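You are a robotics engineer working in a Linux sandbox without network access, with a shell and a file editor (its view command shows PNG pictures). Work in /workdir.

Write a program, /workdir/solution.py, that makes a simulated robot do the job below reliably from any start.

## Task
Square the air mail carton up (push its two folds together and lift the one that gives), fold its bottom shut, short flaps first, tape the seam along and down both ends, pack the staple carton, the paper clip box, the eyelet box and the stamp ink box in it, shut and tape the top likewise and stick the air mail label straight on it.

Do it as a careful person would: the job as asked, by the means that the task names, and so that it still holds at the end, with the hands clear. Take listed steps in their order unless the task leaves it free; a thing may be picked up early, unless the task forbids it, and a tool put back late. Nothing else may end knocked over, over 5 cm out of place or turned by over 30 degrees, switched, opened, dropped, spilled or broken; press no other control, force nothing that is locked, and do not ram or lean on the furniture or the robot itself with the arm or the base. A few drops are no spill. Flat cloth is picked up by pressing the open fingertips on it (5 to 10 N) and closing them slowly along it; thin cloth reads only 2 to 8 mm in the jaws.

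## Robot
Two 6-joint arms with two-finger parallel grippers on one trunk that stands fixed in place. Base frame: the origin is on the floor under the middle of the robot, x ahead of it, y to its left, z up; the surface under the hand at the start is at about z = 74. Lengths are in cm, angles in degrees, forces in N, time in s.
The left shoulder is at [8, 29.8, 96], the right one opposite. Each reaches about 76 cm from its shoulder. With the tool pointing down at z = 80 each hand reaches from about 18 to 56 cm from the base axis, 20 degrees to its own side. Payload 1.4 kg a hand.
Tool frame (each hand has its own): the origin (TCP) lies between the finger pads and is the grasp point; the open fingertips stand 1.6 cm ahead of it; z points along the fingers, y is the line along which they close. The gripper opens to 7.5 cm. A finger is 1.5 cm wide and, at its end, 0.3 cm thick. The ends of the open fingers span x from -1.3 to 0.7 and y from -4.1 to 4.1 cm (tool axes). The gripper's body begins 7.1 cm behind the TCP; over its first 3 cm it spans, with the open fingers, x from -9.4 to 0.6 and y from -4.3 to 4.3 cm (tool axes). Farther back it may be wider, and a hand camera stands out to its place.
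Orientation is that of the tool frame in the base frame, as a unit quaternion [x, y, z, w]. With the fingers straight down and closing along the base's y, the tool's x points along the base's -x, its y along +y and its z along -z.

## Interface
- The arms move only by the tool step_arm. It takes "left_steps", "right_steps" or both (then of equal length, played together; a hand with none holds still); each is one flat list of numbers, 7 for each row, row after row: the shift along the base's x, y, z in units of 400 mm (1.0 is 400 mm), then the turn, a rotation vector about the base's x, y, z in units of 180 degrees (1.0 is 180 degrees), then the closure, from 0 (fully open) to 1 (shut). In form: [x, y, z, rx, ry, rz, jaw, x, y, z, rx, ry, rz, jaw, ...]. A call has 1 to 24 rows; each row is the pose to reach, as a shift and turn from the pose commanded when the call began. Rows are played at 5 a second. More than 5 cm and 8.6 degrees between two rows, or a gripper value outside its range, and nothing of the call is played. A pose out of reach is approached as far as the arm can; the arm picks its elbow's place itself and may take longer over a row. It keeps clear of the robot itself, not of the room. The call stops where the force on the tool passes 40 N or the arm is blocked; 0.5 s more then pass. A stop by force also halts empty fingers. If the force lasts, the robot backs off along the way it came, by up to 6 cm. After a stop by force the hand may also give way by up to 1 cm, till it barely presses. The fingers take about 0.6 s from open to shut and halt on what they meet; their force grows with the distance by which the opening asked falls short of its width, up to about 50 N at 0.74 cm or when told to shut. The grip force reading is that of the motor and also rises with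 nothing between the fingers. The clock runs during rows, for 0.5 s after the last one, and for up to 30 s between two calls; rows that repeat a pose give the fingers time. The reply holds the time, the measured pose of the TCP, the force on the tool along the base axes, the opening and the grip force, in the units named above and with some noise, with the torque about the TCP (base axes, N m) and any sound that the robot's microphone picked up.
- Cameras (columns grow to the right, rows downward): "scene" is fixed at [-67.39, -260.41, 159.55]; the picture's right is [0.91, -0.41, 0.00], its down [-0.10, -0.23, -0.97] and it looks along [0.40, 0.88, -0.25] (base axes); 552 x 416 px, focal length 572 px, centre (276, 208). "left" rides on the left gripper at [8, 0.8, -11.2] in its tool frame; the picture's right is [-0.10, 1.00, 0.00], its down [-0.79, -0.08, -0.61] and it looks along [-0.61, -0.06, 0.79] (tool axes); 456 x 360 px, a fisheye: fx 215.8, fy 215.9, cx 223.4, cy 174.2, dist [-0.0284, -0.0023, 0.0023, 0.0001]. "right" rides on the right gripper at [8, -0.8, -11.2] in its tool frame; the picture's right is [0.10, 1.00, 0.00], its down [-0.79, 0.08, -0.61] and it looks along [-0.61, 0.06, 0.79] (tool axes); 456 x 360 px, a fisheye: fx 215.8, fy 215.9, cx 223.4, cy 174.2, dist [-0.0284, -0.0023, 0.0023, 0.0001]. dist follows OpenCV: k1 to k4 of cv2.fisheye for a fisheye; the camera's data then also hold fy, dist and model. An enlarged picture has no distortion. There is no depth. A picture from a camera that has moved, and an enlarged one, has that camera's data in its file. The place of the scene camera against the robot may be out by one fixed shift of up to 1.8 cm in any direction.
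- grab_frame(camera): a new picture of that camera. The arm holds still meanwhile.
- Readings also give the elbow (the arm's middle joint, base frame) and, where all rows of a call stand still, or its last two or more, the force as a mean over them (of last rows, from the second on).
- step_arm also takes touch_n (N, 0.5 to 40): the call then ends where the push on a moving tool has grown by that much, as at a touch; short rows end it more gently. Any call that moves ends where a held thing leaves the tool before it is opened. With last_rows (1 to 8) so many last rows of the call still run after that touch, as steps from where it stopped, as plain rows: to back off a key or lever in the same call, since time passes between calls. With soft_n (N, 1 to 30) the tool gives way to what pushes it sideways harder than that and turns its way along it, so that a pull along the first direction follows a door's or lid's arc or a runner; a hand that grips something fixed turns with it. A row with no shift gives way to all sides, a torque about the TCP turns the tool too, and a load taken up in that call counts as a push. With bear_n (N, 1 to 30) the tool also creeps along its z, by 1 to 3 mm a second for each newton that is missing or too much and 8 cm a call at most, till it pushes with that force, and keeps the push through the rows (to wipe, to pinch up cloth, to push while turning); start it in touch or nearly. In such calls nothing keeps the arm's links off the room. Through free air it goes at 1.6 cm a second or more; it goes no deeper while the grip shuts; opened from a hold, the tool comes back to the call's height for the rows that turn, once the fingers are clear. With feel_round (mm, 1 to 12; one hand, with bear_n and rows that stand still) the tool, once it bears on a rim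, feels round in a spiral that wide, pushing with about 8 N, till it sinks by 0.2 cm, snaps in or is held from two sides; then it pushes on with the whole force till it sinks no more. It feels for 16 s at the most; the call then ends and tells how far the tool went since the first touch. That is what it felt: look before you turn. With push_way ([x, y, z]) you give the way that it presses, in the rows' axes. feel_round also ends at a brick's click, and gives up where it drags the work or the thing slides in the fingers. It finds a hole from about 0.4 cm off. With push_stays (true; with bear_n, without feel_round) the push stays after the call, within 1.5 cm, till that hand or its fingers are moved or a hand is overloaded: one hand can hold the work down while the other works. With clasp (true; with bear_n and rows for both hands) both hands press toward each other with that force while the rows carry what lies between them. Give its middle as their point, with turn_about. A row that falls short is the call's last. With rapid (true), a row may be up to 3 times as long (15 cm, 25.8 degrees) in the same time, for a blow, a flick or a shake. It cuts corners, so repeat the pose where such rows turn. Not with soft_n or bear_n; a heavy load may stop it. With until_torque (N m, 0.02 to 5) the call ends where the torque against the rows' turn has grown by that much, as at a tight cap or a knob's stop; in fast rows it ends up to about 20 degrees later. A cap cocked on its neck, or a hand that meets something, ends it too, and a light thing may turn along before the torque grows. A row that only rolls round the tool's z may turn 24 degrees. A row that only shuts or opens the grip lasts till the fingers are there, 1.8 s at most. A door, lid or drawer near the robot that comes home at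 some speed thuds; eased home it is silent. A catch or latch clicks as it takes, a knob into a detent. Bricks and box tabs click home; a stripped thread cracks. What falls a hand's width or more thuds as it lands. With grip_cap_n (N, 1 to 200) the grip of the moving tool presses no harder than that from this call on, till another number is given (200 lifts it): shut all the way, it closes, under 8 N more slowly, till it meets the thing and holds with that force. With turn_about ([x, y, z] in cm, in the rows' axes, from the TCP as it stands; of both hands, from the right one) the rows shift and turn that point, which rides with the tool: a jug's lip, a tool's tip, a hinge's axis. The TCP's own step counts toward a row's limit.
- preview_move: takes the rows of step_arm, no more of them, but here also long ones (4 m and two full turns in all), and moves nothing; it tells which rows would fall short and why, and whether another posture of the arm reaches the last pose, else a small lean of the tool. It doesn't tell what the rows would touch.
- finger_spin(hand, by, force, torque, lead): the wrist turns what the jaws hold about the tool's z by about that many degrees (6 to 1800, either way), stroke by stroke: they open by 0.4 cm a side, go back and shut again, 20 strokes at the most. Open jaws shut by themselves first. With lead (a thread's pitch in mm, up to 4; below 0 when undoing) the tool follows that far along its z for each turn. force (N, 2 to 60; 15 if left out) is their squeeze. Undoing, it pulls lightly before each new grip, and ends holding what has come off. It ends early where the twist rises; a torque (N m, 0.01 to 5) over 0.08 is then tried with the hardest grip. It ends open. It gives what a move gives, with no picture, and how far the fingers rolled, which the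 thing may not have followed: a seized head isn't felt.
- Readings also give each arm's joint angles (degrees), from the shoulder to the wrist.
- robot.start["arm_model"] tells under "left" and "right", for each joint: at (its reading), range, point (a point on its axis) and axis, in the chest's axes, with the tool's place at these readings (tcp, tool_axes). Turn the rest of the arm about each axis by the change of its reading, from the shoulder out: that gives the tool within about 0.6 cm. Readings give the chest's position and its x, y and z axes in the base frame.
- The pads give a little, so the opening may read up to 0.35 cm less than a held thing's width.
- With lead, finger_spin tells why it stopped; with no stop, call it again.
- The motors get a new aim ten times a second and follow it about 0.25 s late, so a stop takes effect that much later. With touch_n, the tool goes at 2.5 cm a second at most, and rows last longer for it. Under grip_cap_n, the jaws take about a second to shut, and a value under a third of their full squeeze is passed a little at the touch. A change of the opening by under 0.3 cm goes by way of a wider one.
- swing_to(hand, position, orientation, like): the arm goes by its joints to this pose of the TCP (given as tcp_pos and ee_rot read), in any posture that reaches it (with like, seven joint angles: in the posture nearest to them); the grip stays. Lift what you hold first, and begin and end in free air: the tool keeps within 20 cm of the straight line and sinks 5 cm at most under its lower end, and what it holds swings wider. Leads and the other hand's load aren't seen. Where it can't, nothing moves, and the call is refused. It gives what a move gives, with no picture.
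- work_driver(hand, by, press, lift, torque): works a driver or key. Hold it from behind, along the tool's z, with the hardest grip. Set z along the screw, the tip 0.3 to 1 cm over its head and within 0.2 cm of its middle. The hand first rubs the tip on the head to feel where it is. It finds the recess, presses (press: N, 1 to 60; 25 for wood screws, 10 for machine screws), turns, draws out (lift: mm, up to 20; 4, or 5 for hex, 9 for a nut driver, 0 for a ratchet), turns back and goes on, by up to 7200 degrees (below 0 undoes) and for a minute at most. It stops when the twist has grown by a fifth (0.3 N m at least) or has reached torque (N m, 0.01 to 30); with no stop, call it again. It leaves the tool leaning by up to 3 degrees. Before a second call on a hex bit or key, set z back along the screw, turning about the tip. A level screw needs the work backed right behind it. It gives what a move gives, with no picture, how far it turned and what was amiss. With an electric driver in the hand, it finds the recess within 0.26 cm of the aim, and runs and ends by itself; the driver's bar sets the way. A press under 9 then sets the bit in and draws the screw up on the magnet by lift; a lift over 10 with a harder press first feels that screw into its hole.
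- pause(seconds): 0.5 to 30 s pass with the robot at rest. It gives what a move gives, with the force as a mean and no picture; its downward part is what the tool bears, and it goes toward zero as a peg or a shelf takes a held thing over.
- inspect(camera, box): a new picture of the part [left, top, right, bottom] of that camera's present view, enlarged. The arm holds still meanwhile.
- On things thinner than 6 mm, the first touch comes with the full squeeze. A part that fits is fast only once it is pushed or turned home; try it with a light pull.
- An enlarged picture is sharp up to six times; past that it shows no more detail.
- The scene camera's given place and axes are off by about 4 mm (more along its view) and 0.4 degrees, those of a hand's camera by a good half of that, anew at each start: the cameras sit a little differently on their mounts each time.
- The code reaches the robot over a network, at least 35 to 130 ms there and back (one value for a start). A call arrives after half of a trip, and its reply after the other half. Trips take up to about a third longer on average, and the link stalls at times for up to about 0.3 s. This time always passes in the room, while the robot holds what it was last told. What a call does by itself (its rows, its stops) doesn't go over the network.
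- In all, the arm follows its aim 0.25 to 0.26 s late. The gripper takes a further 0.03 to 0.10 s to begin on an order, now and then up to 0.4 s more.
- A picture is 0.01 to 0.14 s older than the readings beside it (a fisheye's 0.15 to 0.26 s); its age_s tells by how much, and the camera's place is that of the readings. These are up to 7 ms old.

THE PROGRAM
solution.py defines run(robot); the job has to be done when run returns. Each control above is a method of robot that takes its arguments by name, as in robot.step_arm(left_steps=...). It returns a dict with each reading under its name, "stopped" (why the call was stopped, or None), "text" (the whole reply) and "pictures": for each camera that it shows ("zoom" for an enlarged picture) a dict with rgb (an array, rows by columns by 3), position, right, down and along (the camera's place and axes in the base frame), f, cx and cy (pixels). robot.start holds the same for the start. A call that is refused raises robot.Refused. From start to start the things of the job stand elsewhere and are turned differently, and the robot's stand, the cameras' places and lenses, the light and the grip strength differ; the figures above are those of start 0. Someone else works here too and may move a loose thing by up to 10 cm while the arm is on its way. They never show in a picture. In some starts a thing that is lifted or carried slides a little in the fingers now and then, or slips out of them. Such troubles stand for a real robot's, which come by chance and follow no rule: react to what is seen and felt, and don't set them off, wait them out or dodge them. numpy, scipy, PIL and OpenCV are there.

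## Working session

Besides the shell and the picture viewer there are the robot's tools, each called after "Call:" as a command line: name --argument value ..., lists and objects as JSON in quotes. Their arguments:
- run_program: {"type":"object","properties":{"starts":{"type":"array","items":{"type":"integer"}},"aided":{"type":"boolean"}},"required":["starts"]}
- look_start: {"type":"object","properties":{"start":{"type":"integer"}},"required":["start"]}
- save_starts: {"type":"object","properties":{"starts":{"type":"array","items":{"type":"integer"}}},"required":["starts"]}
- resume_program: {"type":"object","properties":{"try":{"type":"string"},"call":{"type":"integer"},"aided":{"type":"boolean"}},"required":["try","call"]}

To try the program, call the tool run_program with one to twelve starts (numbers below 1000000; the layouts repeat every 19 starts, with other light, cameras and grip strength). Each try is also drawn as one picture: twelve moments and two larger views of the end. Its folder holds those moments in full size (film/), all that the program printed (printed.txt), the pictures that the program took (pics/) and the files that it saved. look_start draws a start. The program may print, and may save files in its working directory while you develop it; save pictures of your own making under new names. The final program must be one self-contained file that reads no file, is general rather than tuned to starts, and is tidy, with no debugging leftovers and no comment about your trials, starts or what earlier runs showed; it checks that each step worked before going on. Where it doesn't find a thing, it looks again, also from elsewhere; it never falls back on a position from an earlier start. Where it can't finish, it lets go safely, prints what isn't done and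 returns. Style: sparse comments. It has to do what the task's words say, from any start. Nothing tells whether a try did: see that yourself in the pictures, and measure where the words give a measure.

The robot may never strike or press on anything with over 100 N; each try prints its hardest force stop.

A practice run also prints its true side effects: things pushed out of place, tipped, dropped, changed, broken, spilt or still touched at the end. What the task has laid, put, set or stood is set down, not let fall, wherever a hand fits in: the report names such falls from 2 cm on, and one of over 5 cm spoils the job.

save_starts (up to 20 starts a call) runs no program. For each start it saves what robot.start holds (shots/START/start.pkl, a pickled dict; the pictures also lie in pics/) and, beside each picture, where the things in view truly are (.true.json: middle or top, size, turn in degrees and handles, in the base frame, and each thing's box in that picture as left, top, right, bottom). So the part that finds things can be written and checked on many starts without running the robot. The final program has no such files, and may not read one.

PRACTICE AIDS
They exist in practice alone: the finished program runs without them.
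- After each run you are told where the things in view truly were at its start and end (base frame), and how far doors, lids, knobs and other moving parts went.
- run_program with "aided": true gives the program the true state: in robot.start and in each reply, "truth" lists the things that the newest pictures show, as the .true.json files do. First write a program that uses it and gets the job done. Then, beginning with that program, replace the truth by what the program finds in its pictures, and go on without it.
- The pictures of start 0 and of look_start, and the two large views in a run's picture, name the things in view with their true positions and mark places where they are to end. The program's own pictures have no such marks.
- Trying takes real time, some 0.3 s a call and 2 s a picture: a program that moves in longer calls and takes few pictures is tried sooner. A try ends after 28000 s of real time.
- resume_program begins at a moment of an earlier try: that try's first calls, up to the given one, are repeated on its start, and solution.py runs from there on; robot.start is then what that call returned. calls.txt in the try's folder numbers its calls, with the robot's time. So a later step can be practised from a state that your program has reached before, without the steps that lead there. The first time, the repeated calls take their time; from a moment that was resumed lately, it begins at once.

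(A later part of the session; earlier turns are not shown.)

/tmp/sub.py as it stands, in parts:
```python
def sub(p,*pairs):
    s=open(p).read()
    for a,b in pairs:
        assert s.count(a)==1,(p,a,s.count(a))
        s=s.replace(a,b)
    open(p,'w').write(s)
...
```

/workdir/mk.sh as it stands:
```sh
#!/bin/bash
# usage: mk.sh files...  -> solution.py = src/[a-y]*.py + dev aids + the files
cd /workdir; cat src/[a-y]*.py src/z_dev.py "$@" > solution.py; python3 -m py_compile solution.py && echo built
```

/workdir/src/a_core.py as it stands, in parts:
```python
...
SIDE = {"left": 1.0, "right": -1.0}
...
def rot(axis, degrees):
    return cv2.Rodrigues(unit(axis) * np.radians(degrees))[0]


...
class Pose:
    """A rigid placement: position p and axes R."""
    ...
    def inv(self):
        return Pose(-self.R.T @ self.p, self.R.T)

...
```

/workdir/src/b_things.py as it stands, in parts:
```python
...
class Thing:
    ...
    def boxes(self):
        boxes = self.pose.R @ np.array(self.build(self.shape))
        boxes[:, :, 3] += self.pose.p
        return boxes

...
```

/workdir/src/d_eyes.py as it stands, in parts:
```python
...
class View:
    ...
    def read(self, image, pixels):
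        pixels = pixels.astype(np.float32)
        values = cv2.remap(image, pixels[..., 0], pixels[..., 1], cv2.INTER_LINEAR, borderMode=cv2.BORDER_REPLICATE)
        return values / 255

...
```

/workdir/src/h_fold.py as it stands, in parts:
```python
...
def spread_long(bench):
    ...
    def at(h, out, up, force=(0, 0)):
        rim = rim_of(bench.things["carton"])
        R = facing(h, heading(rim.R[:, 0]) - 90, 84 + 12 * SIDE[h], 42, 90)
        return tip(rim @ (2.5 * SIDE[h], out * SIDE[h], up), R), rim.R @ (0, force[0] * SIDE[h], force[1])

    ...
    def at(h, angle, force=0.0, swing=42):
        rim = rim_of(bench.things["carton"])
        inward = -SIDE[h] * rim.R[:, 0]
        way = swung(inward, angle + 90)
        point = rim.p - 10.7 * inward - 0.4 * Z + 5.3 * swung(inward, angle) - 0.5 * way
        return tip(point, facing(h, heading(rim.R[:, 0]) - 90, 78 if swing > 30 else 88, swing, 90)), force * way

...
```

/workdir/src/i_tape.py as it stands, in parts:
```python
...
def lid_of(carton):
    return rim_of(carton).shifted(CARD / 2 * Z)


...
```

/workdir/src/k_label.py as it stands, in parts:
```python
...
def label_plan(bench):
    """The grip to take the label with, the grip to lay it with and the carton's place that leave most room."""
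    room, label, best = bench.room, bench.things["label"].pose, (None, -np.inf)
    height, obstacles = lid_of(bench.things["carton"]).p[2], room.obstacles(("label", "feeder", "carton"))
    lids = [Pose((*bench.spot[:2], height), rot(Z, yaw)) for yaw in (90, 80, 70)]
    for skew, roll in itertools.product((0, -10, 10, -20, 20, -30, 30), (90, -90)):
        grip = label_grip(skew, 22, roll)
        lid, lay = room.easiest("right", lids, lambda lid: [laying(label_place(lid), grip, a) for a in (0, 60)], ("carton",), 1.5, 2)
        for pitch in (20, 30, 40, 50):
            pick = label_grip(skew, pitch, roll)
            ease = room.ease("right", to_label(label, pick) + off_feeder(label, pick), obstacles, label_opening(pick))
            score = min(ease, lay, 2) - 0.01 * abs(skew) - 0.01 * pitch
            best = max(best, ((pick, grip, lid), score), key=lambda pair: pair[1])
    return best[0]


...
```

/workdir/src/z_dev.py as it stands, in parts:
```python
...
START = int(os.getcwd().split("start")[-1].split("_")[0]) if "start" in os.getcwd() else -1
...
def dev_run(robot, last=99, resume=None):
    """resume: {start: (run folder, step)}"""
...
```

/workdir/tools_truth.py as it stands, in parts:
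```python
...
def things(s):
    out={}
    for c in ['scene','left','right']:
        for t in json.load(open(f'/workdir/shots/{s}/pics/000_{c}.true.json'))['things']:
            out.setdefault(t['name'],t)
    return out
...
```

```bash
cd /workdir; cat src/c_room.py; cat src/g_carton.py
```

```text
# ---------------------------------------------------------------- keeping clear of things

def beads(a, b, radius, count):
    return np.column_stack([np.linspace(a, b, count), np.full(count, radius)])


def placed(pose, balls):
    return np.column_stack([pose @ balls[:, :3], balls[:, 3]])


@functools.cache
def hand_balls(hand, opening):
    """The gripper as balls (x, y, z, radius) in the tool frame; the first six are its camera."""
    balls = [[(8.5, 0.8 * SIDE[hand], -11.9, 1.9)], beads((0, 0, -11.9), (6, 0.8 * SIDE[hand], -11.9), 0.9, 5),
             beads((-4.4, 0, -10), (-4.4, 0, -17), 3.1, 3)]
    for side in (-1, 0, 1):
        balls.append(beads((-7.8, 2.7 * side, -8.3), (-0.9, 2.7 * side, -8.3), 2.0, 3))
    for side in (-1, 1):
        for z, flare, thick, count in ((1.3, -0.9, 0.3, 2), (0, -1.9, 0.5, 2), (-1.5, -3.1, 0.7, 3), (-3, -4.9, 1.4, 4),
                                       (-4.4, -7.5, 2.1, 4), (-6, -9.3, 3.2, 4)):
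            y, r = side * (opening + thick) / 2, max(thick / 2, 0.3)
            balls.append(beads((0.65 - r, y, z), (flare + r, y, z), r, count))
    return np.vstack(balls)


def arm_balls(hand, pose, opening=0.0):
    """The upper arm (six balls), forearm, wrist and gripper as balls in the base frame."""
    _, (_, shoulder, elbow, knuckle, wrist, _), axes = chain(hand, joints(hand, pose)[0])
    bend = knuckle - rot(axes[2], FORE_BEND) @ unit(knuckle - elbow) * 24.5
    return np.vstack([beads(shoulder, elbow, 4.2, 6), beads(bend, knuckle, 3.8, 8),
                      beads(wrist, wrist + 5 * axes[4], 3.5, 3), placed(pose, hand_balls(hand, round(opening, 1)))])


def apart(a, b):
    return (cdist(a[:, :3], b[:, :3]) - a[:, None, 3] - b[:, 3]).min()


def clear_of(balls, boxes):
    half = np.linalg.norm(boxes[:, :, :3], axis=1)
    out = np.abs((balls[:, :3] - boxes[:, None, :, 3]) @ (boxes[:, :, :3] / half[:, None])) - half[:, None]
    return (np.linalg.norm(np.maximum(out, 0), axis=2) + np.minimum(out.max(axis=2), 0) - balls[:, 3]).min()


def by_joints(hand, poses, count):
    """So many poses, evenly spread along the joints' straight way through the given ones."""
    q = np.array([joints(hand, pose)[0] for pose in poses])
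    along = np.cumsum([0, *np.abs(np.diff(q, axis=0) * (1, 1, 1, 0.7, 0.6, 0.4)).max(axis=1) + 1e-6])
    marks = np.linspace(0, along[-1], count + 1)[1:]
    return [chain(hand, row)[0] for row in np.column_stack([np.interp(marks, along, column) for column in q.T])]


def facing(hand, yaw, pitch, swing=0.0, roll=0.0):
    """Tool axes: pitched down from the yaw, swung toward the other hand, and rolled."""
    return rot(Z, yaw) @ rot(Y, pitch) @ rot(Z, -SIDE[hand] * swing) @ frame(X, -Z) @ rot(Z, SIDE[hand] * roll)


def stance(hand, x, y, z, yaw, pitch, swing=0.0, roll=0.0):
    """A pose given for the left hand, mirrored for the right."""
    return Pose((x, SIDE[hand] * y, z), facing(hand, SIDE[hand] * yaw, pitch, swing, roll))


def leaning(yaw, lean, roll=0.0):
    """Tool axes for a hand whose body leans toward the yaw."""
    return down(yaw + 180, lean) @ rot(Z, roll)


HOME = {h: stance(h, 30, 36, 101, 0, 78) for h in HANDS}
FIXTURES = np.array([box((2, 0, 81.5), (28, 90, 7)), box((-7, 0, 110), (9, 9, 50))])
NOTHING = np.zeros((0, 4))


class Room:
    """What stands about, and how the hands get past it."""

    def __init__(self, arms):
        self.arms, self.things = arms, {}
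        self.held = {h: NOTHING for h in HANDS}
        self.fixed = {"table": [box((50, 0, 78), (64, 200, 8))], "walls": [box((56, 0, 95), (2, 200, 60), LEANING)]}

    def obstacles(self, but=()):
        boxes = {**self.fixed, **{name: thing.boxes() for name, thing in self.things.items()}}
        return np.concatenate([FIXTURES] + [boxes[name] for name in boxes if name not in but])

    def balls(self, hand, pose, opening=None):
        opening = self.arms.opening[hand] if opening is None else opening
        return np.vstack([arm_balls(hand, pose, opening), placed(pose, self.held[hand])])

    def gap(self, hand, pose, obstacles, opening=None):
        balls = self.balls(hand, pose, opening)
        return min(clear_of(balls[6:], obstacles), apart(balls[17:], balls[:6]) - 1)

    def ease(self, hand, path, obstacles, opening=None):
        """The least room that the hand has on this path: to things in cm, to its joints' stops in 8 degrees."""
        poses = [w[0] if isinstance(w, tuple) else w for w in path]
        least = min(margin(hand, pose) for pose in poses) / 8
        return least if least < 0 else min(least, *(self.gap(hand, pose, obstacles, opening) for pose in poses))

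    def easiest(self, hand, options, path, but=(), opening=None, enough=2.5):
        """The first option whose path has room enough, or else the one with most, and its room."""
        obstacles, best = self.obstacles(but), (None, -np.inf)
        for option in options:
            ease = self.ease(hand, path(option), obstacles, opening)
            if ease > best[1] + 0.05:
                best = option, ease
            if ease >= enough:
                break
        return best

    def ways(self, hand, goal, opening, slack):
        """Ways to the goal that keep clear of the room, the simplest first."""
        start, obstacles = self.arms.want[hand], self.obstacles()
        ends = [(pose, self.gap(hand, pose, obstacles, opening) - 0.3, margin(hand, pose)) for pose in (start, goal)]
        least = min(8, ends[0][2] - 1, ends[1][2] - 1) - 3 * slack

        def free(pose):
            wanted = min(3.0, *(gap + 0.25 * pose.gap(end)[0] for end, gap, _ in ends)) - slack
            return margin(hand, pose) > least and self.gap(hand, pose, obstacles, opening) > wanted

        def offs(pose):
            near = [pose.shifted(by) for by in (7 * Z, 13 * Z, -7 * pose.R[:, 2], 8 * SIDE[hand] * Y + 5 * Z)]
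            return [[]] + [[off] for off in near if all(free(p) for p in by_joints(hand, [pose, off], 3))]

        pairs = [(a, b) for a in offs(start) for b in offs(goal)]
        vias = sorted((a + middle + b for a, b in pairs for middle in ([], [HOME[hand]])), key=len)
        dice = np.random.default_rng(0)
        between = (joints(hand, start)[0] + joints(hand, goal)[0]) / 2
        for k in range(len(vias) + 150):
            if k >= len(vias):
                a, b = pairs[dice.integers(len(pairs))]
                q = np.clip(between + dice.normal((0, -15, 0, -10, 0, 0), (25, 15, 20, 25, 25, 30)), *LIMITS.T)
                vias.append(a + [chain(hand, q)[0]] + b)
            if all(free(pose) for pose in vias[k]):
                way = by_joints(hand, [start] + vias[k] + [goal], 20)
                if all(free(way[i]) for i in np.argsort(np.arange(20) * 7 % 20)):
                    yield way

    def travel(self, left=None, right=None, opening=None, **options):
        """Takes the hands to these poses through free air, by another way if they are stopped."""
        goals = {h: goal for h, goal in zip(HANDS, (left, right)) if goal is not None}
        asked = opening if isinstance(opening, dict) else {h: opening for h in goals}
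        for skip in range(3):
            moves = next(filter(None, (self.route(goals, asked, skip, slack) for slack in (0, 0.8, 1.6, 2.4))), None)
            if not moves:
                raise Failed("there is no free way for the hands")
            if not any(self.arms.move(**paths, opening=asked, **options) for paths in moves):
                for h in goals:
                    if h in self.arms.lost and not len(self.held[h]):
                        self.arms.regain(h)
                return
        raise Failed("the hands are held up on their way")

    def route(self, goals, asked, skip, slack):
        """The moves, of both hands at once or of one after the other, that keep the arms apart."""
        arms = self.arms
        wide = {h: max(arms.opening[h], asked.get(h) or 0) for h in HANDS}
        finders = {h: itertools.islice(self.ways(h, goals[h], wide[h], slack), skip, None) if h in goals else iter([[arms.want[h]]])
                   for h in HANDS}
        first = {h: self.balls(h, arms.want[h], wide[h]) for h in HANDS}
        last = {h: self.balls(h, goals.get(h, arms.want[h]), wide[h]) for h in HANDS}
        wanted = min(2.5, apart(*first.values()) - 0.3, apart(*last.values()) - 0.3) - slack / 2
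        found = {h: [] for h in HANDS}
        for _ in range(12):
            for h in HANDS:
                found[h] += [(way, [self.balls(h, p, wide[h]) for p in way]) for way in itertools.islice(finders[h], 1)]
            for (way_l, balls_l), (way_r, balls_r) in itertools.product(found["left"], found["right"]):
                left, right = {"left": way_l}, {"right": way_r}
                for moves, pairs in (
                        ([left | right], zip(balls_l, balls_r)),
                        ([left, right], [(b, first["right"]) for b in balls_l] + [(last["left"], b) for b in balls_r]),
                        ([right, left], [(first["left"], b) for b in balls_r] + [(b, last["right"]) for b in balls_l])):
                    if (len(moves) > 1 or len(goals) > 1) and all(apart(a, b) > wanted for a, b in pairs):
                        return [paths for paths in moves if paths.keys() <= goals.keys()]
        return None


# ---------------------------------------------------------------- squaring and turning the carton

LOOSE = (3, 3, 0, 0, 0, 10, 15, *[5] * 8)
FLAT_RIM = np.vstack([beads((x, -17.8, 0.5), (x, 17.8, 0.5), 0.1, 9) for x in (-12.2, 12.2)])
FOLD_GAP = 19.4
TILTED = {h: rot(X, -40 * SIDE[h]) @ down() for h in HANDS}


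def beside_fold(hand, middle, y, z):
    return middle @ tip(vec(0, SIDE[hand] * y, z), TILTED[hand])


def clasping(hand, middle, yaw, pitch, out=0.0):
    """The open fingertips on the carton's end wall."""
    return Pose(middle + SIDE[hand] * (10.9 + out) * flat(yaw + 90), facing(hand, yaw, pitch, 52, -90)) @ Pose((-0.7, 0, -1.6))


def work_room(bench, hand):
    """The hand, as balls, wherever it goes low and far out while it opens and turns the carton."""
    return np.vstack([arm_balls(hand, pose, opening)[14:] for pose, opening in (
        (beside_fold(hand, Pose(bench.flat_spot), FOLD_GAP, 0), 0), (clasping(hand, bench.flat_spot + (0, 6, 9.9), 0, 26, 1.5), OPEN),
        (clasping(hand, bench.spot + 9.9 * Z, 0, 26, 1.5), OPEN), (clasping(hand, bench.spot + (2.5, 0, 8.8), 0, 116, 1.5), OPEN))])


def flat_middle(bench):
    """The middle of the flat carton on the table, with x toward its top flaps."""
    pose = bench.things["carton"].pose
    return Pose((*(pose @ (-7, -7, 0))[:2], TABLE), rot(Z, heading(pose.R[:, 2])))


def slide_flat(bench, goal):
    """One stroke with two fingertips on the flat carton, toward the goal and square to the robot."""
    def plan():
        start = flat_middle(bench)
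        angle = np.clip(-heading(start.R[:, 0]), -42, 42)
        way = [Pose(start.p + min(2 * t, 1) * (goal - start.p), rot(Z, angle * t) @ start.R) for t in np.linspace(0, 1, 7)]
        for k in range(1, 7):
            while clear_of(placed(way[k], FLAT_RIM), bench.things["poster"].boxes()) < min(k / 3, 1.2):
                way[k] = way[k].shifted(-0.5 * X)
        paths = {}
        for h in HANDS:
            points = [pose @ (start.R.T @ flat(90 - angle / 2) * 10.5 * SIDE[h] + 0.7 * Z) for pose in way]
            points = [points[0] + 6 * Z] + points
            leans = [facing(h, 0, pitch, 15, roll) for pitch, roll in ((75, 0), (62, 0), (88, 0), (100, 0), (90, 60))]
            R = bench.room.easiest(h, leans, lambda R: [tip(p, R) for p in points], but=("carton", "table"), opening=0)[0]
            paths[h] = [tip(p, R) for p in points]
        return paths, way[-1] @ start.inv()

    def dragging(path):
        return [(b, 2.5 * (b.p - a.p) / max(a.gap(b)[0], 0.15) - 4.5 * Z) for a, b in zip(path[1:], path[2:])]

    if not bench.hover("carton", lambda: {h: path[0] for h, path in plan()[0].items()}, 0):
        return
    paths, change = plan()
    if not bench.both(lambda h: [paths[h][1], (paths[h][1], -4.5 * Z)], speed=7, hold=1):
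        bench.both(lambda h: dragging(paths[h]), speed=7, hold=1)
        bench.things["carton"] = bench.things["carton"].at(change @ bench.things["carton"].pose)
    bench.both(lambda h: [bench.arms.want[h], bench.arms.want[h].shifted(7 * Z)], speed=12)
    if not bench.see("carton", bench.views()):
        bench.seek("carton")


def open_flat(bench):
    """Pushes the two folds together and lifts the right one up and over, far enough for the creases to give."""
    arms = bench.arms
    if not bench.hover("carton", lambda: {h: beside_fold(h, flat_middle(bench), FOLD_GAP, 8) for h in HANDS}, {"left": 0, "right": 0.5}):
        return
    middle = flat_middle(bench)

    def beside(h, y, z):
        return beside_fold(h, middle, y, z)

    def way(*force):
        return middle.R @ vec(0, *force)

    def here(h):
        return middle @ Pose((middle.inv() @ arms.pose(h).p) * (0, 1, 1) - 0.2 * X, TILTED[h])

    bench.both(lambda h: beside(h, FOLD_GAP, 2), speed=12)
    bench.both(lambda h: (beside(h, FOLD_GAP, 0.2), -2 * Z), speed=2.5, hold=1)
    low = {h: arms.tip(h)[2] - TABLE for h in HANDS}
    bench.both(lambda h: (beside(h, 17.0, low[h]), way(-1.5 * SIDE[h], -0.5)), speed=2, hold=1)
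    bench.both(lambda h: (here(h), way(-7 * SIDE[h], -3)), speed=2, hold=1)
    arms.move(left=(here("left"), way(-9, -7)), right=(here("right"), way(10, -1)), speed=4, hold=1)
    left, right = here("left"), here("right")
    fold = vec(*(left @ TIP)[:2], TABLE + 0.4)
    span = np.linalg.norm(arms.tip("left") - arms.tip("right"))

    def corner(angle):
        return fold + way(-LENGTH - 14.2 * np.cos(np.radians(angle)), 14.2 * np.sin(np.radians(angle)))

    def push(angle, force, off, toward=None):
        return Pose(corner(angle) + off, right.R), force * unit(fold - corner(angle) if toward is None else toward)

    def given():
        return span - np.linalg.norm(arms.tip("left") - arms.tip("right")) > 1.3

    off = right.p - corner(2)
    arms.move(left=(left, way(-10, -7)), right=[push(a, f, off) for a, f in ((8, 13), (16, 15), (26, 15), (36, 14))],
              speed=4, hold=1)
    for force in (19, 23, 27):
        if not given():
            arms.move(left=(left, way(-0.7 * force, -9)), right=push(36, force, off), speed=4, hold=2)
    if not given() or arms.tip("right")[2] < TABLE + 3:
        bench.both(lambda h: [here(h), beside(h, FOLD_GAP, 2), beside(h, FOLD_GAP, 9)], speed=8)
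        return
    off = -1.2 * right.R[:, 2]
    arms.move(left=(left, way(-6, -6)), right=push(45, 10, off), speed=4, opening={"right": 2.0}, hold=1)
    arms.move(left=(left, way(-5, -5)), right=[push(a, 7, off) for a in (55, 65, 75, 85)] + [push(90, 11, off, way(0.45, -1))],
              speed=7)
    arms.go("left", [left.shifted(way(4, 1.5)), tip(fold + way(13, 10), rot(X, -25) @ down(0, 15))])
    arms.go("right", [push(a, 10, off, way(0.35, -1)) for a in np.linspace(95, 135, 6)], speed=6, hold=1)
    arms.wait(4)
    arms.go("right", [push(a, 0, off) for a in np.linspace(130, 75, 6)], speed=8)
    arms.shift("right", -4 * right.R[:, 2])
    bench.things["carton"] = CARTON.at(Pose(fold + way(-10.9, 7), middle.R @ LYING), [70] + [0] * 8)


def square_up(bench):
    for _ in range(4):
        for _ in range(7):
            middle = flat_middle(bench)
            if np.linalg.norm(middle.p - bench.flat_spot) < 1.3 and abs(heading(middle.R[:, 0])) < 4:
                break
            slide_flat(bench, bench.flat_spot)
        open_flat(bench)
        bench.seek("carton", LOOSE)
        if bench.things["carton"].shape[0] > 45:
            return
    raise Failed("the carton did not open")


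def middle_of(carton):
    return carton.pose @ (WIDTH / 2 * (flat(180 - carton.shape[0]) - Y))


def upper(carton):
    """Where the angles of the flaps that are uppermost begin in the carton's shape."""
    return 5 if carton.pose.R[2, 2] > 0 else 1


def rim_of(carton):
    """The middle of the standing carton's upper rim, with x along the seam toward the left hand."""
    return Pose(middle_of(carton) + 5.05 * Z, rot(Z, wrap(heading(carton.pose.R[:, 0]) - 110, 180) + 110))


def turn_over(bench, grasp, lift, height):
    """Clasps the carton by its ends, this far from its middle, and tips it a quarter turn away from the robot."""
    arms, goal = bench.arms, vec(*bench.spot[:2], TABLE + height)

    def yaw():
        return wrap(heading(bench.things["carton"].pose.R[:, 0]) - 90, 180)

    def clasp(h, t, out=0.0, up=0.0, force=0.0):
        start, top = middle_of(bench.things["carton"]), TABLE + lift
        z = np.interp(t, (0, 0.12, 0.35, 0.7, 0.9, 1), (start[2], start[2] + 2.5, top, top, min(top, goal[2] + 5), goal[2]))
        done = np.interp(t, (0.05, 0.6), (0, 1))
        left_over = yaw() * (1 - done)
        point = vec(*(start + done * (goal - start))[:2], z + up) + rot(Z, left_over) @ rot(Y, 90 * t) @ grasp
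        pitch = np.interp(start[0] + grasp[0], (32, 42), (42, 26)) + 90 * t
        return clasping(h, point, left_over, pitch, out), -force * SIDE[h] * flat(left_over + 90)

    def off(h):
        pose = arms.want[h]
        return [pose, pose.shifted((0, 1.5 * SIDE[h], 0.6)), pose.shifted((0, 3.5 * SIDE[h], 4)).turned(Y, -0.25 * joints(h, pose)[0][3])]

    for _ in range(3):
        out = 3.5 + 0.12 * abs(90 - bench.things["carton"].shape[0])
        bench.follow("carton", lambda: {h: clasp(h, 0, out, 3)[0] for h in HANDS}, OPEN, LOOSE)
        before = bench.things["carton"]
        after = before.at(Pose(goal, rot(Y, 90) @ rot(Z, -yaw()) @ before.pose.R), [90, *before.shape[1:]])
        if not bench.both(lambda h: [clasp(h, 0, 1.5), clasp(h, 0, force=6)], speed=4, hold=1):
            bench.both(lambda h: [clasp(h, t, up=0.6 * t, force=6) for t in np.linspace(0.1, 1, 10)], speed=8, spin=25, hold=1)
            bench.both(lambda h: clasp(h, 1, up=-0.6, force=6), speed=3, hold=1)
        bench.things["carton"] = after
        bench.both(off, speed=6)
        bench.seek("carton", LOOSE, others=[before])
        if bench.things["carton"].pose.R[:, 2] @ after.pose.R[:, 2] > 0.7:
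            return
    raise Failed("the carton could not be turned over")


def stand_on_top(bench):
    turn_over(bench, vec(0, 0, 2.5), 15.5, 12.15)


def stand_on_bottom(bench):
    herd(bench)
    turn_over(bench, vec(-2.5, 0, 0), 15.5, 7.38)
    turn_over(bench, vec(-3, 0, 2.5), 11, 5.3)


def herding(hand, rim, out=0.0, force=0.0, twist=0.0, up=0.0):
    """The open left fingertips on one end wall of the standing carton, the shut right ones on the other."""
    yaw, outward = heading(rim.R[:, 0]), SIDE[hand] * rim.R[:, 0]
    point = rim.p + (up - 2.3) * Z + (11.1 + out) * outward
    if hand == "right":
        return tip(point, facing(hand, yaw - 90, np.interp(yaw, (100, 140), (62, 50 - 2 * up)), 14)), -force * outward
    lean = np.interp(yaw, (70, 90, 105, 143), (34, 42, 42, 32))
    return Pose(point + (0.2 - 0.04 * (lean - 32)) * outward, leaning(yaw + twist, lean)) @ Pose((0.5, 0, -1.6)), -force * outward


def herd(bench, goal=None, slack=1.0):
    """Slides and turns the standing carton between the hands till it is at the goal, or square before the robot."""
    arms, jaws, goal = bench.arms, {"left": OPEN, "right": 0}, goal or Pose(bench.spot, rot(Z, 90))

    def rim():
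        return rim_of(bench.things["carton"])

    def beside(h):
        return herding(h, rim(), 3.5, up=4)[0]

    end = Pose((*goal.p[:2], rim().p[2]), goal.R)
    for widening in (0, 0.25, 0.5, 0.75, 1, 1):
        if rim().near(end, 1.5 * (slack + widening), 3.5 * (slack + widening)):
            return
        if not bench.hover("carton", lambda: {h: beside(h) for h in HANDS}, jaws, LOOSE):
            continue
        start, twist = rim(), 0.0
        if not (bench.both(lambda h: herding(h, start, 2), speed=12)
                or bench.both(lambda h: [herding(h, start), herding(h, start, 0, 7)], speed=4, hold=1)):
            bench.both(lambda h: [herding(h, start.toward(end, t), 0, 7) for t in np.linspace(0, 1, 7)], speed=6, spin=20, hold=1)
            for _ in range(2):
                twist += np.clip(wrap(heading(end.R[:, 1]) - heading(arms.pose("left").R[:, 1]), 180), -8, 8)
                bench.both(lambda h: herding(h, end, 0, 7, twist), spin=15, hold=1)
            bench.things["carton"] = bench.things["carton"].at(end @ start.inv() @ bench.things["carton"].pose)
        bench.both(lambda h: [herding(h, rim()), herding(h, rim(), 2), beside(h)], speed=8, hold=1)
        if not (bench.see("carton", bench.views(), LOOSE) and rim().near(end, 1.5, 3.5)):
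            bench.seek("carton", LOOSE)
    raise Failed("the carton could not be brought into place")
```

```bash
cd /workdir; cat /tmp/sub.py; python3 - <<'E'
exec(open('/tmp/sub.py').read())
sub('src/k_label.py',
('''    room, label, best = bench.room, bench.things["label"].pose, (None, -np.inf)
    height, obstacles = lid_of(bench.things["carton"]).p[2], room.obstacles(("label", "feeder", "carton"))
    lids = [Pose((*bench.spot[:2], height), rot(Z, yaw)) for yaw in (90, 80, 70)]
''','''    room, label, carton, best = bench.room, bench.things["label"].pose, bench.things["carton"], (None, -np.inf)
    lids = [Pose((*bench.spot[:2], lid_of(carton).p[2]), rot(Z, yaw)) for yaw in (90, 80, 70)]
'''),
('''        for pitch in (20, 30, 40, 50):
''','''        herded = carton.at(lid @ lid_of(carton).inv() @ carton.pose)
        obstacles = np.vstack([room.obstacles(("label", "feeder", "carton")), herded.boxes()])
        for pitch in (20, 30, 40, 50):
'''))
sub('src/h_fold.py',('(2.5 * SIDE[h], out * SIDE[h], up), R)','(3 * SIDE[h], out * SIDE[h], up), R)'))
E
cat > dev/r4.py <<'E'
SETTLE = 28 if START % 2 else 12
def run(robot): dev_run(robot)
E
cat dry.sh; (FROM=8 ./dry.sh 11 2>&1 | tail -40)
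```

```text
def sub(p,*pairs):
    s=open(p).read()
    for a,b in pairs:
        assert s.count(a)==1,(p,a,s.count(a))
        s=s.replace(a,b)
    open(p,'w').write(s)
def cut(p,a,b,new):
    s=open(p).read(); i=s.index(a); j=s.index(b,i) if b else len(s)
    open(p,'w').write(s[:i]+new+s[j:])
#!/bin/bash
cd /workdir; export OMP_NUM_THREADS=1 OPENBLAS_NUM_THREADS=1
python3 dev/dry.py $1 $(seq 0 9) > /tmp/a.txt 2>&1 & python3 dev/dry.py $1 $(seq 10 18) > /tmp/b.txt 2>&1; wait; cat /tmp/a.txt /tmp/b.txt
0 near 20 spot 42 park (36 -40) 43 t=802 n=434 pics=110 cpu=13 tape(42 2 140) tape(42 2 140) label skew 0 pitch 30 hd 80 
    let_go: l-armcarton 0.1; take_label: r-label 0.6, r-feeder 0.6; dab: arms -0.4
1 near 18 spot 42 park (34 -52) 25 t=799 n=425 pics=108 cpu=13 tape(42 2 140) tape(42 2 140) label skew 0 pitch 50 hd 80 
    take_up: r-robot -0.6; let_go: l-armcarton 0.1; take_label: r-label 0.7, r-feeder 1.0; dab: arms -0.4; set_down: r-robot -0.6
2 near 25 spot 42 park (31 -52) 25 t=818 n=439 pics=110 cpu=14 tape(42 2 140) tape(42 2 140) label skew 0 pitch 40 hd 80 
    set_down: r-feeder 1.0; take_up: l-stamp 1.4, r-feeder 1.0; turn_over: l-margin 9.7; let_go: l-armcarton 0.1; take_label: r-label 1.0, r-feeder 0.8; dab: arms -0.4
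3 near 25 spot 42 park (37 -40) 49 t=822 n=455 pics=116 cpu=15 tape(42 2 140) tape(42 2 140) label skew 0 pitch 20 hd 80 
    let_go: l-armcarton 0.1; take_label: r-feeder 0.5, r-label 0.3; dab: arms -0.4
4 near 20 spot 42 park (34 -38) 55 t=773 n=419 pics=108 cpu=13 tape(42 2 140) tape(42 2 140) label skew 10 pitch 50 hd 70 
    turn_over: r-feeder 1.2; let_go: l-armcarton 0.1; take_label: r-label 0.7, r-feeder 0.9; dab: arms -0.5
5 near 16 spot 42 park (36 -38) 43 t=810 n=444 pics=114 cpu=14 tape(42 2 140) tape(42 2 140) label skew 10 pitch 40 hd 70 
    open_flat: r-label 0.7; turn_over: r-feeder 0.8, r-label 0.7; let_go: l-armcarton 0.1; take_label: r-label 0.9, r-feeder 0.7; dab: arms -0.5
6 near 15 spot 36 park (35 -40) 43 t=815 n=450 pics=112 cpu=14 tape(36 2 144) tape(36 2 144) label skew 10 pitch 50 hd 80 
    turn_over: l-table 1.1, r-table 1.1; let_go: l-armcarton 0.0; fold_long: r-margin 9.4; take_label: r-label 0.7, r-feeder 0.9; dab: arms -0.4
7 near 15 spot 42 park (35 -40) 43 t=798 n=436 pics=110 cpu=14 tape(42 2 140) tape(42 2 140) label skew -20 pitch 20 hd 70 
    let_go: l-armcarton 0.1; take_label: r-feeder 0.3, r-label 0.2; dab: arms -0.5; lay_label: r-margin 9.3
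8 near 20 spot 42 park (36 -40) 43 t=789 n=423 pics=108 cpu=13 tape(42 2 140) tape(42 2 140) label skew 0 pitch 20 hd 80 
    let_go: l-armcarton 0.1; take_label: r-feeder 0.5, r-label 0.3; dab: arms -0.4
9 near 30 spot 43 park (36 -40) 43 t=833 n=462 pics=114 cpu=13 tape(43 2 140) tape(43 2 140) label skew 0 pitch 20 hd 80 
    let_go: l-armcarton 0.1; take_label: r-feeder 0.5, r-label 0.3; dab: arms -0.4
10 near 30 spot 43 park (36 -40) 49 t=807 n=446 pics=112 cpu=13 tape(43 2 140) tape(43 2 140) label skew 0 pitch 20 hd 80 
    let_go: l-armcarton 0.1; take_label: r-feeder 0.5, r-label 0.3; dab: arms -0.4
11 near 17 spot 42 park (31 -40) 43 t=823 n=448 pics=112 cpu=14 tape(42 2 140) tape(42 2 140) label skew 0 pitch 30 hd 80 
    take_up: r-robot -0.6; let_go: l-armcarton 0.1; take_label: r-label 0.6, r-feeder 0.6; dab: arms -0.4; set_down: r-robot -0.6
12 near 20 spot 42 park (34 -40) 49 t=806 n=447 pics=112 cpu=14 tape(42 2 140) tape(42 2 140) label skew 0 pitch 40 hd 80 
    set_down: r-label 1.3; let_go: l-armcarton 0.1; take_label: r-label 1.0, r-feeder 0.8; dab: arms -0.4
13 near 17 spot 42 park (37 -40) 49 t=788 n=431 pics=110 cpu=14 tape(42 2 140) tape(42 2 140) label skew 0 pitch 20 hd 80 
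    take_up: l-stamp 1.4; let_go: l-armcarton 0.1; take_label: r-feeder 0.5, r-label 0.3; dab: arms -0.4
14 near 25 spot 42 park (37 -40) 49 t=790 n=433 pics=116 cpu=14 tape(42 2 140) tape(42 2 140) label skew 0 pitch 20 hd 80 
    take_up: l-stamp 1.1; let_go: l-armcarton 0.1; take_label: r-feeder 0.5, r-label 0.3; dab: arms -0.4
15 near 16 spot 42 park (28 -40) 55 t=802 n=448 pics=112 cpu=14 tape(42 2 140) tape(42 2 140) label skew 20 pitch 40 hd 70 
    let_go: l-armcarton 0.1; take_label: r-label 0.8, r-feeder 0.6; dab: arms -0.5
16 near 25 spot 42 park (37 -40) 49 t=815 n=451 pics=114 cpu=13 tape(42 2 140) tape(42 2 140) label skew 0 pitch 20 hd 80 
    let_go: l-armcarton 0.1; take_label: r-feeder 0.5, r-label 0.3; dab: arms -0.4
17 near 20 spot 42 park (36 -40) 49 t=825 n=462 pics=120 cpu=14 tape(42 2 140) tape(42 2 140) label skew 0 pitch 30 hd 80 
    let_go: l-armcarton 0.1; take_label: r-label 0.6, r-feeder 0.6; dab: arms -0.4
18 near 25 spot 42 park (37 -40) 49 t=825 n=459 pics=114 cpu=14 tape(42 2 140) tape(42 2 140) label skew 10 pitch 50 hd 70 
    take_up: r-label 1.3; let_go: l-armcarton 0.1; take_label: r-label 0.7, r-feeder 0.9; dab: arms -0.5
```

```bash
cd /workdir; ./mk.sh dev/r4.py
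```

```text
built
```

Call:
run_program --starts '[60,62,69,72,58,61,63,66,73,75,76,78]' --aided true

```text
start 60: the program ran to its end; ended at 940 s after 519 calls; force stops 0; side effects: none; picture: runs/051_start60/film.png
truly, at the start (base frame, cm): staple carton middle [55.9, 44.6, 75.5], turned -71.0 degrees; air mail carton inside top [51.3, 5.8, 81.3], turned -138.0 degrees; paper clip box middle [34.8, 41.2, 75.2], turned -31.0 degrees; eyelet box middle [31.6, 26.9, 75.4], turned 94.0 degrees; stamp ink box middle [63.4, 28.2, 75.7], turned -180.0 degrees; air mail label middle [58.5, -50.0, 81.5], turned -90.0 degrees; air mail carton right bottom flap middle [35.7, -3.0, 74.4], turned to -0.0 degrees (shut 90.0, open 0.0); air mail carton back bottom flap middle [38.1, -0.4, 75.1], turned to 0.0 degrees (shut 90.0, open 0.0); air mail carton right wall middle [41.2, -9.2, 74.4], turned to 2.0 degrees (shut 90.0, open 0.0); air mail carton back wall middle [43.8, -6.9, 75.1], turned to 178.0 degrees (shut 90.0, open 0.0); air mail carton front bottom flap middle [48.5, 8.9, 74.2], turned to 0.0 degrees (shut 90.0, open 0.0); air mail carton left bottom flap middle [51.4, 10.9, 74.8], turned to 0.0 degrees (shut 90.0, open 0.0); air mail carton right top flap middle [46.7, -15.3, 74.4], turned to -0.0 degrees (shut 90.0, open 0.0); air mail carton back top flap middle [49.6, -13.3, 75.1], turned to 0.0 degrees (shut 90.0, open 0.0); air mail carton left wall middle [56.9, 4.8, 74.8], turned to 2.0 degrees (shut 90.0, open 0.0); air mail carton front top flap middle [60.0, -4.0, 74.2], turned to 0.0 degrees (shut 90.0, open 0.0)
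truly, at the end (base frame, cm): air mail carton middle [50.2, 0.6, 79.2], turned -102.0 degrees; air mail label middle [45.1, 0.8, 84.5], turned -11.0 degrees; blue tape gun middle [45.0, -36.7, 76.9], turned 9.0 degrees; air mail carton left top flap middle [44.6, 8.7, 83.6], turned to 94.4 degrees (shut 90.0, open 0.0); air mail carton left wall middle [45.2, 12.2, 79.2], turned to 87.4 degrees (shut 90.0, open 0.0); air mail carton right wall middle [40.9, -8.7, 79.2], turned to 87.4 degrees (shut 90.0, open 0.0); air mail carton right top flap middle [41.5, -5.2, 83.9], turned to 90.8 degrees (shut 90.0, open 0.0); air mail carton back top flap middle [39.5, 2.2, 84.3], turned to 89.9 degrees (shut 90.0, open 0.0); air mail carton back wall middle [36.0, 2.9, 79.2], turned to 92.6 degrees (shut 90.0, open 0.0); air mail carton front top flap middle [46.7, 1.3, 84.3], turned to 90.4 degrees (shut 90.0, open 0.0); label feeder middle [61.1, -50.0, 77.7], turned -90.0 degrees; air mail carton right bottom flap middle [41.5, -5.2, 74.5], turned to 89.7 degrees (shut 90.0, open 0.0); air mail carton back bottom flap middle [39.5, 2.2, 74.2], turned to 90.0 degrees (shut 90.0, open 0.0)
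truly, parts that move: air mail carton right bottom flap turns from 90 (shut) to 0 (open) degrees: -0 at the start, -0 to 155.7 on the way, 89.7 at the end; air mail carton back bottom flap turns from 90 (shut) to 0 (open) degrees: 0 at the start, 0 to 90.5 on the way, 90 at the end; air mail carton right wall turns from 90 (shut) to 0 (open) degrees: 2 at the start, 2 to 135 on the way, 87.4 at the end; air mail carton back wall turns from 90 (shut) to 0 (open) degrees: 178 at the start, 45 to 178 on the way, 92.6 at the end; air mail carton front bottom flap turns from 90 (shut) to 0 (open) degrees: 0 at the start, 0 to 90.4 on the way, 90 at the end; air mail carton left bottom flap turns from 90 (shut) to 0 (open) degrees: 0 at the start, 0 to 152.7 on the way, 89.7 at the end; air mail carton right top flap turns from 90 (shut) to 0 (open) degrees: -0 at the start, -3.4 to 150.5 on the way, 90.8 at the end; air mail carton back top flap turns from 90 (shut) to 0 (open) degrees: 0 at the start, -10.5 to 90.4 on the way, 89.9 at the end

start 62: the program ran to its end; ended at 915 s after 475 calls; force stops 0; side effects: none; picture: runs/051_start62/film.png
truly, at the start (base frame, cm): air mail carton middle [35.2, 8.9, 74.2], turned -31.0 degrees; staple carton middle [46.1, 36.9, 75.5], turned 96.0 degrees; air mail carton inside top [32.9, 5.1, 81.3], turned -31.0 degrees; paper clip box middle [24.1, 38.2, 75.2], turned -6.0 degrees; eyelet box middle [47.2, 23.6, 75.4], turned 83.0 degrees; stamp ink box middle [37.8, 45.5, 75.7], turned -73.0 degrees; air mail label middle [57.9, -26.3, 81.5], turned -107.0 degrees; air mail carton left bottom flap middle [27.9, 3.7, 74.8], turned to 0.0 degrees (shut 90.0, open 0.0); air mail carton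 front bottom flap middle [30.7, 1.5, 74.2], turned to 0.0 degrees (shut 90.0, open 0.0); air mail carton left wall middle [32.2, 10.7, 74.8], turned to 2.0 degrees (shut 90.0, open 0.0); air mail carton back bottom flap middle [42.6, -5.8, 75.1], turned to 0.0 degrees (shut 90.0, open 0.0); air mail carton back wall middle [47.1, 1.6, 75.1], turned to 178.0 degrees (shut 90.0, open 0.0); air mail carton left top flap middle [36.5, 17.7, 74.8], turned to 0.0 degrees (shut 90.0, open 0.0); blue tape gun middle [35.0, -21.8, 76.9], turned 26.0 degrees; air mail carton front top flap middle [39.7, 16.2, 74.2], turned to 0.0 degrees (shut 90.0, open 0.0); air mail carton back top flap middle [51.6, 8.9, 75.1], turned to 0.0 degrees (shut 90.0, open 0.0)
truly, at the end (base frame, cm): air mail carton middle [49.8, -0.8, 79.2], turned -112.0 degrees; air mail label middle [45.6, 0.3, 84.5], turned -22.0 degrees; blue tape gun middle [35.0, -21.6, 76.9], turned 26.0 degrees; air mail carton left top flap middle [45.8, 8.1, 83.8], turned to 91.9 degrees (shut 90.0, open 0.0); air mail carton right wall middle [38.9, -8.3, 79.2], turned to 87.3 degrees (shut 90.0, open 0.0); air mail carton left wall middle [47.0, 11.5, 79.2], turned to 87.3 degrees (shut 90.0, open 0.0); air mail carton right top flap middle [40.2, -4.9, 83.9], turned to 90.8 degrees (shut 90.0, open 0.0); air mail carton back top flap middle [39.5, 2.7, 84.3], turned to 90.0 degrees (shut 90.0, open 0.0); air mail carton back wall middle [36.2, 4.0, 79.2], turned to 92.7 degrees (shut 90.0, open 0.0); label feeder middle [60.4, -27.0, 77.7], turned -107.0 degrees; air mail carton right bottom flap middle [40.2, -4.9, 74.5], turned to 89.7 degrees (shut 90.0, open 0.0); air mail carton front top flap middle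 [46.5, 0.5, 84.3], turned to 90.3 degrees (shut 90.0, open 0.0); air mail carton back bottom flap middle [39.5, 2.7, 74.2], turned to 90.0 degrees (shut 90.0, open 0.0)
truly, parts that move: air mail carton left bottom flap turns from 90 (shut) to 0 (open) degrees: 0 at the start, 0 to 152.6 on the way, 89.7 at the end; air mail carton front bottom flap turns from 90 (shut) to 0 (open) degrees: 0 at the start, 0 to 90.4 on the way, 90 at the end; air mail carton left wall turns from 90 (shut) to 0 (open) degrees: 2 at the start, 2 to 135 on the way, 87.3 at the end; air mail carton back bottom flap turns from 90 (shut) to 0 (open) degrees: 0 at the start, 0 to 90.4 on the way, 90 at the end; air mail carton back wall turns from 90 (shut) to 0 (open) degrees: 178 at the start, 45 to 178 on the way, 92.7 at the end; air mail carton left top flap turns from 90 (shut) to 0 (open) degrees: 0 at the start, -0.1 to 152.5 on the way, 91.9 at the end; air mail carton front top flap turns from 90 (shut) to 0 (open) degrees: 0 at the start, -8.1 to 90.4 on the way, 90.3 at the end; air mail carton back top flap turns from 90 (shut) to 0 (open) degrees: 0 at the start, -10.8 to 90.4 on the way, 90 at the end

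start 69: the program ran to its end; ended at 903 s after 467 calls; force stops 0; side effects: none; picture: runs/051_start69/film.png
truly, at the start (base frame, cm): staple carton middle [25.3, 45.2, 75.5], turned 171.0 degrees; air mail carton inside top [35.5, 12.0, 81.3], turned -90.0 degrees; paper clip box middle [31.0, 32.6, 75.2], turned -9.0 degrees; eyelet box middle [39.8, 26.4, 75.4], turned 95.0 degrees; stamp ink box middle [58.0, 14.7, 75.7], turned -166.0 degrees; air mail label middle [53.5, -40.0, 81.5], turned -90.0 degrees; air mail carton left bottom flap middle [31.8, 15.5, 74.8], turned to 0.0 degrees (shut 90.0, open 0.0); air mail carton left wall middle [40.0, 15.5, 74.8], turned to 2.0 degrees (shut 90.0, open 0.0); air mail carton front bottom flap middle [31.4, 12.0, 74.2], turned to 0.0 degrees (shut 90.0, open 0.0); blue tape gun middle [39.9, -26.6, 76.9], turned 10.0 degrees; air mail carton left top flap middle [48.2, 15.5, 74.8], turned to 0.0 degrees (shut 90.0, open 0.0); label feeder middle [56.1, -40.0, 77.7], turned -90.0 degrees; air mail carton back bottom flap middle [31.4, -2.0, 75.1], turned to 0.0 degrees (shut 90.0, open 0.0); air mail carton back wall middle [40.0, -2.0, 75.1], turned to 178.0 degrees (shut 90.0, open 0.0); air mail carton right bottom flap middle [31.8, -5.5, 74.4], turned to -0.0 degrees (shut 90.0, open 0.0); air mail carton right wall middle [40.0, -5.5, 74.4], turned to 2.0 degrees (shut 90.0, open 0.0)
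truly, at the end (base frame, cm): air mail carton middle [49.9, 0.6, 79.2], turned -102.0 degrees; air mail label middle [45.9, 2.1, 84.5], turned -13.0 degrees; blue tape gun middle [40.0, -26.6, 76.9], turned 10.0 degrees; air mail carton left top flap middle [44.5, 8.7, 83.7], turned to 93.0 degrees (shut 90.0, open 0.0); air mail carton left wall middle [45.2, 12.3, 79.2], turned to 87.4 degrees (shut 90.0, open 0.0); label feeder middle [56.1, -40.0, 77.7], turned -90.0 degrees; air mail carton right wall middle [40.6, -8.6, 79.2], turned to 87.4 degrees (shut 90.0, open 0.0); air mail carton right top flap middle [41.2, -5.1, 83.7], turned to 92.8 degrees (shut 90.0, open 0.0); air mail carton back top flap middle [39.3, 2.3, 84.3], turned to 90.0 degrees (shut 90.0, open 0.0); air mail carton back wall middle [35.8, 3.1, 79.2], turned to 92.6 degrees (shut 90.0, open 0.0); air mail carton front top flap middle [46.5, 1.3, 84.3], turned to 90.4 degrees (shut 90.0, open 0.0); air mail carton right bottom flap middle [41.2, -5.1, 74.5], turned to 89.7 degrees (shut 90.0, open 0.0); air mail carton back bottom flap middle [39.3, 2.3, 74.2], turned to 90.0 degrees (shut 90.0, open 0.0)
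truly, parts that move: air mail carton left bottom flap turns from 90 (shut) to 0 (open) degrees: 0 at the start, 0 to 153.2 on the way, 89.7 at the end; air mail carton left wall turns from 90 (shut) to 0 (open) degrees: 2 at the start, 2 to 135 on the way, 87.4 at the end; air mail carton front bottom flap turns from 90 (shut) to 0 (open) degrees: 0 at the start, 0 to 90.4 on the way, 90 at the end; air mail carton left top flap turns from 90 (shut) to 0 (open) degrees: 0 at the start, 0 to 154.1 on the way, 93 at the end; air mail carton back bottom flap turns from 90 (shut) to 0 (open) degrees: 0 at the start, 0 to 90.4 on the way, 90 at the end; air mail carton back wall turns from 90 (shut) to 0 (open) degrees: 178 at the start, 45 to 178 on the way, 92.6 at the end; air mail carton right bottom flap turns from 90 (shut) to 0 (open) degrees: -0 at the start, -0 to 153.5 on the way, 89.7 at the end; air mail carton right wall turns from 90 (shut) to 0 (open) degrees: 2 at the start, 2 to 135 on the way, 87.4 at the end

start 72: the program ran to its end; ended at 848 s after 461 calls; force stops 0; side effects: none; picture: runs/051_start72/film.png
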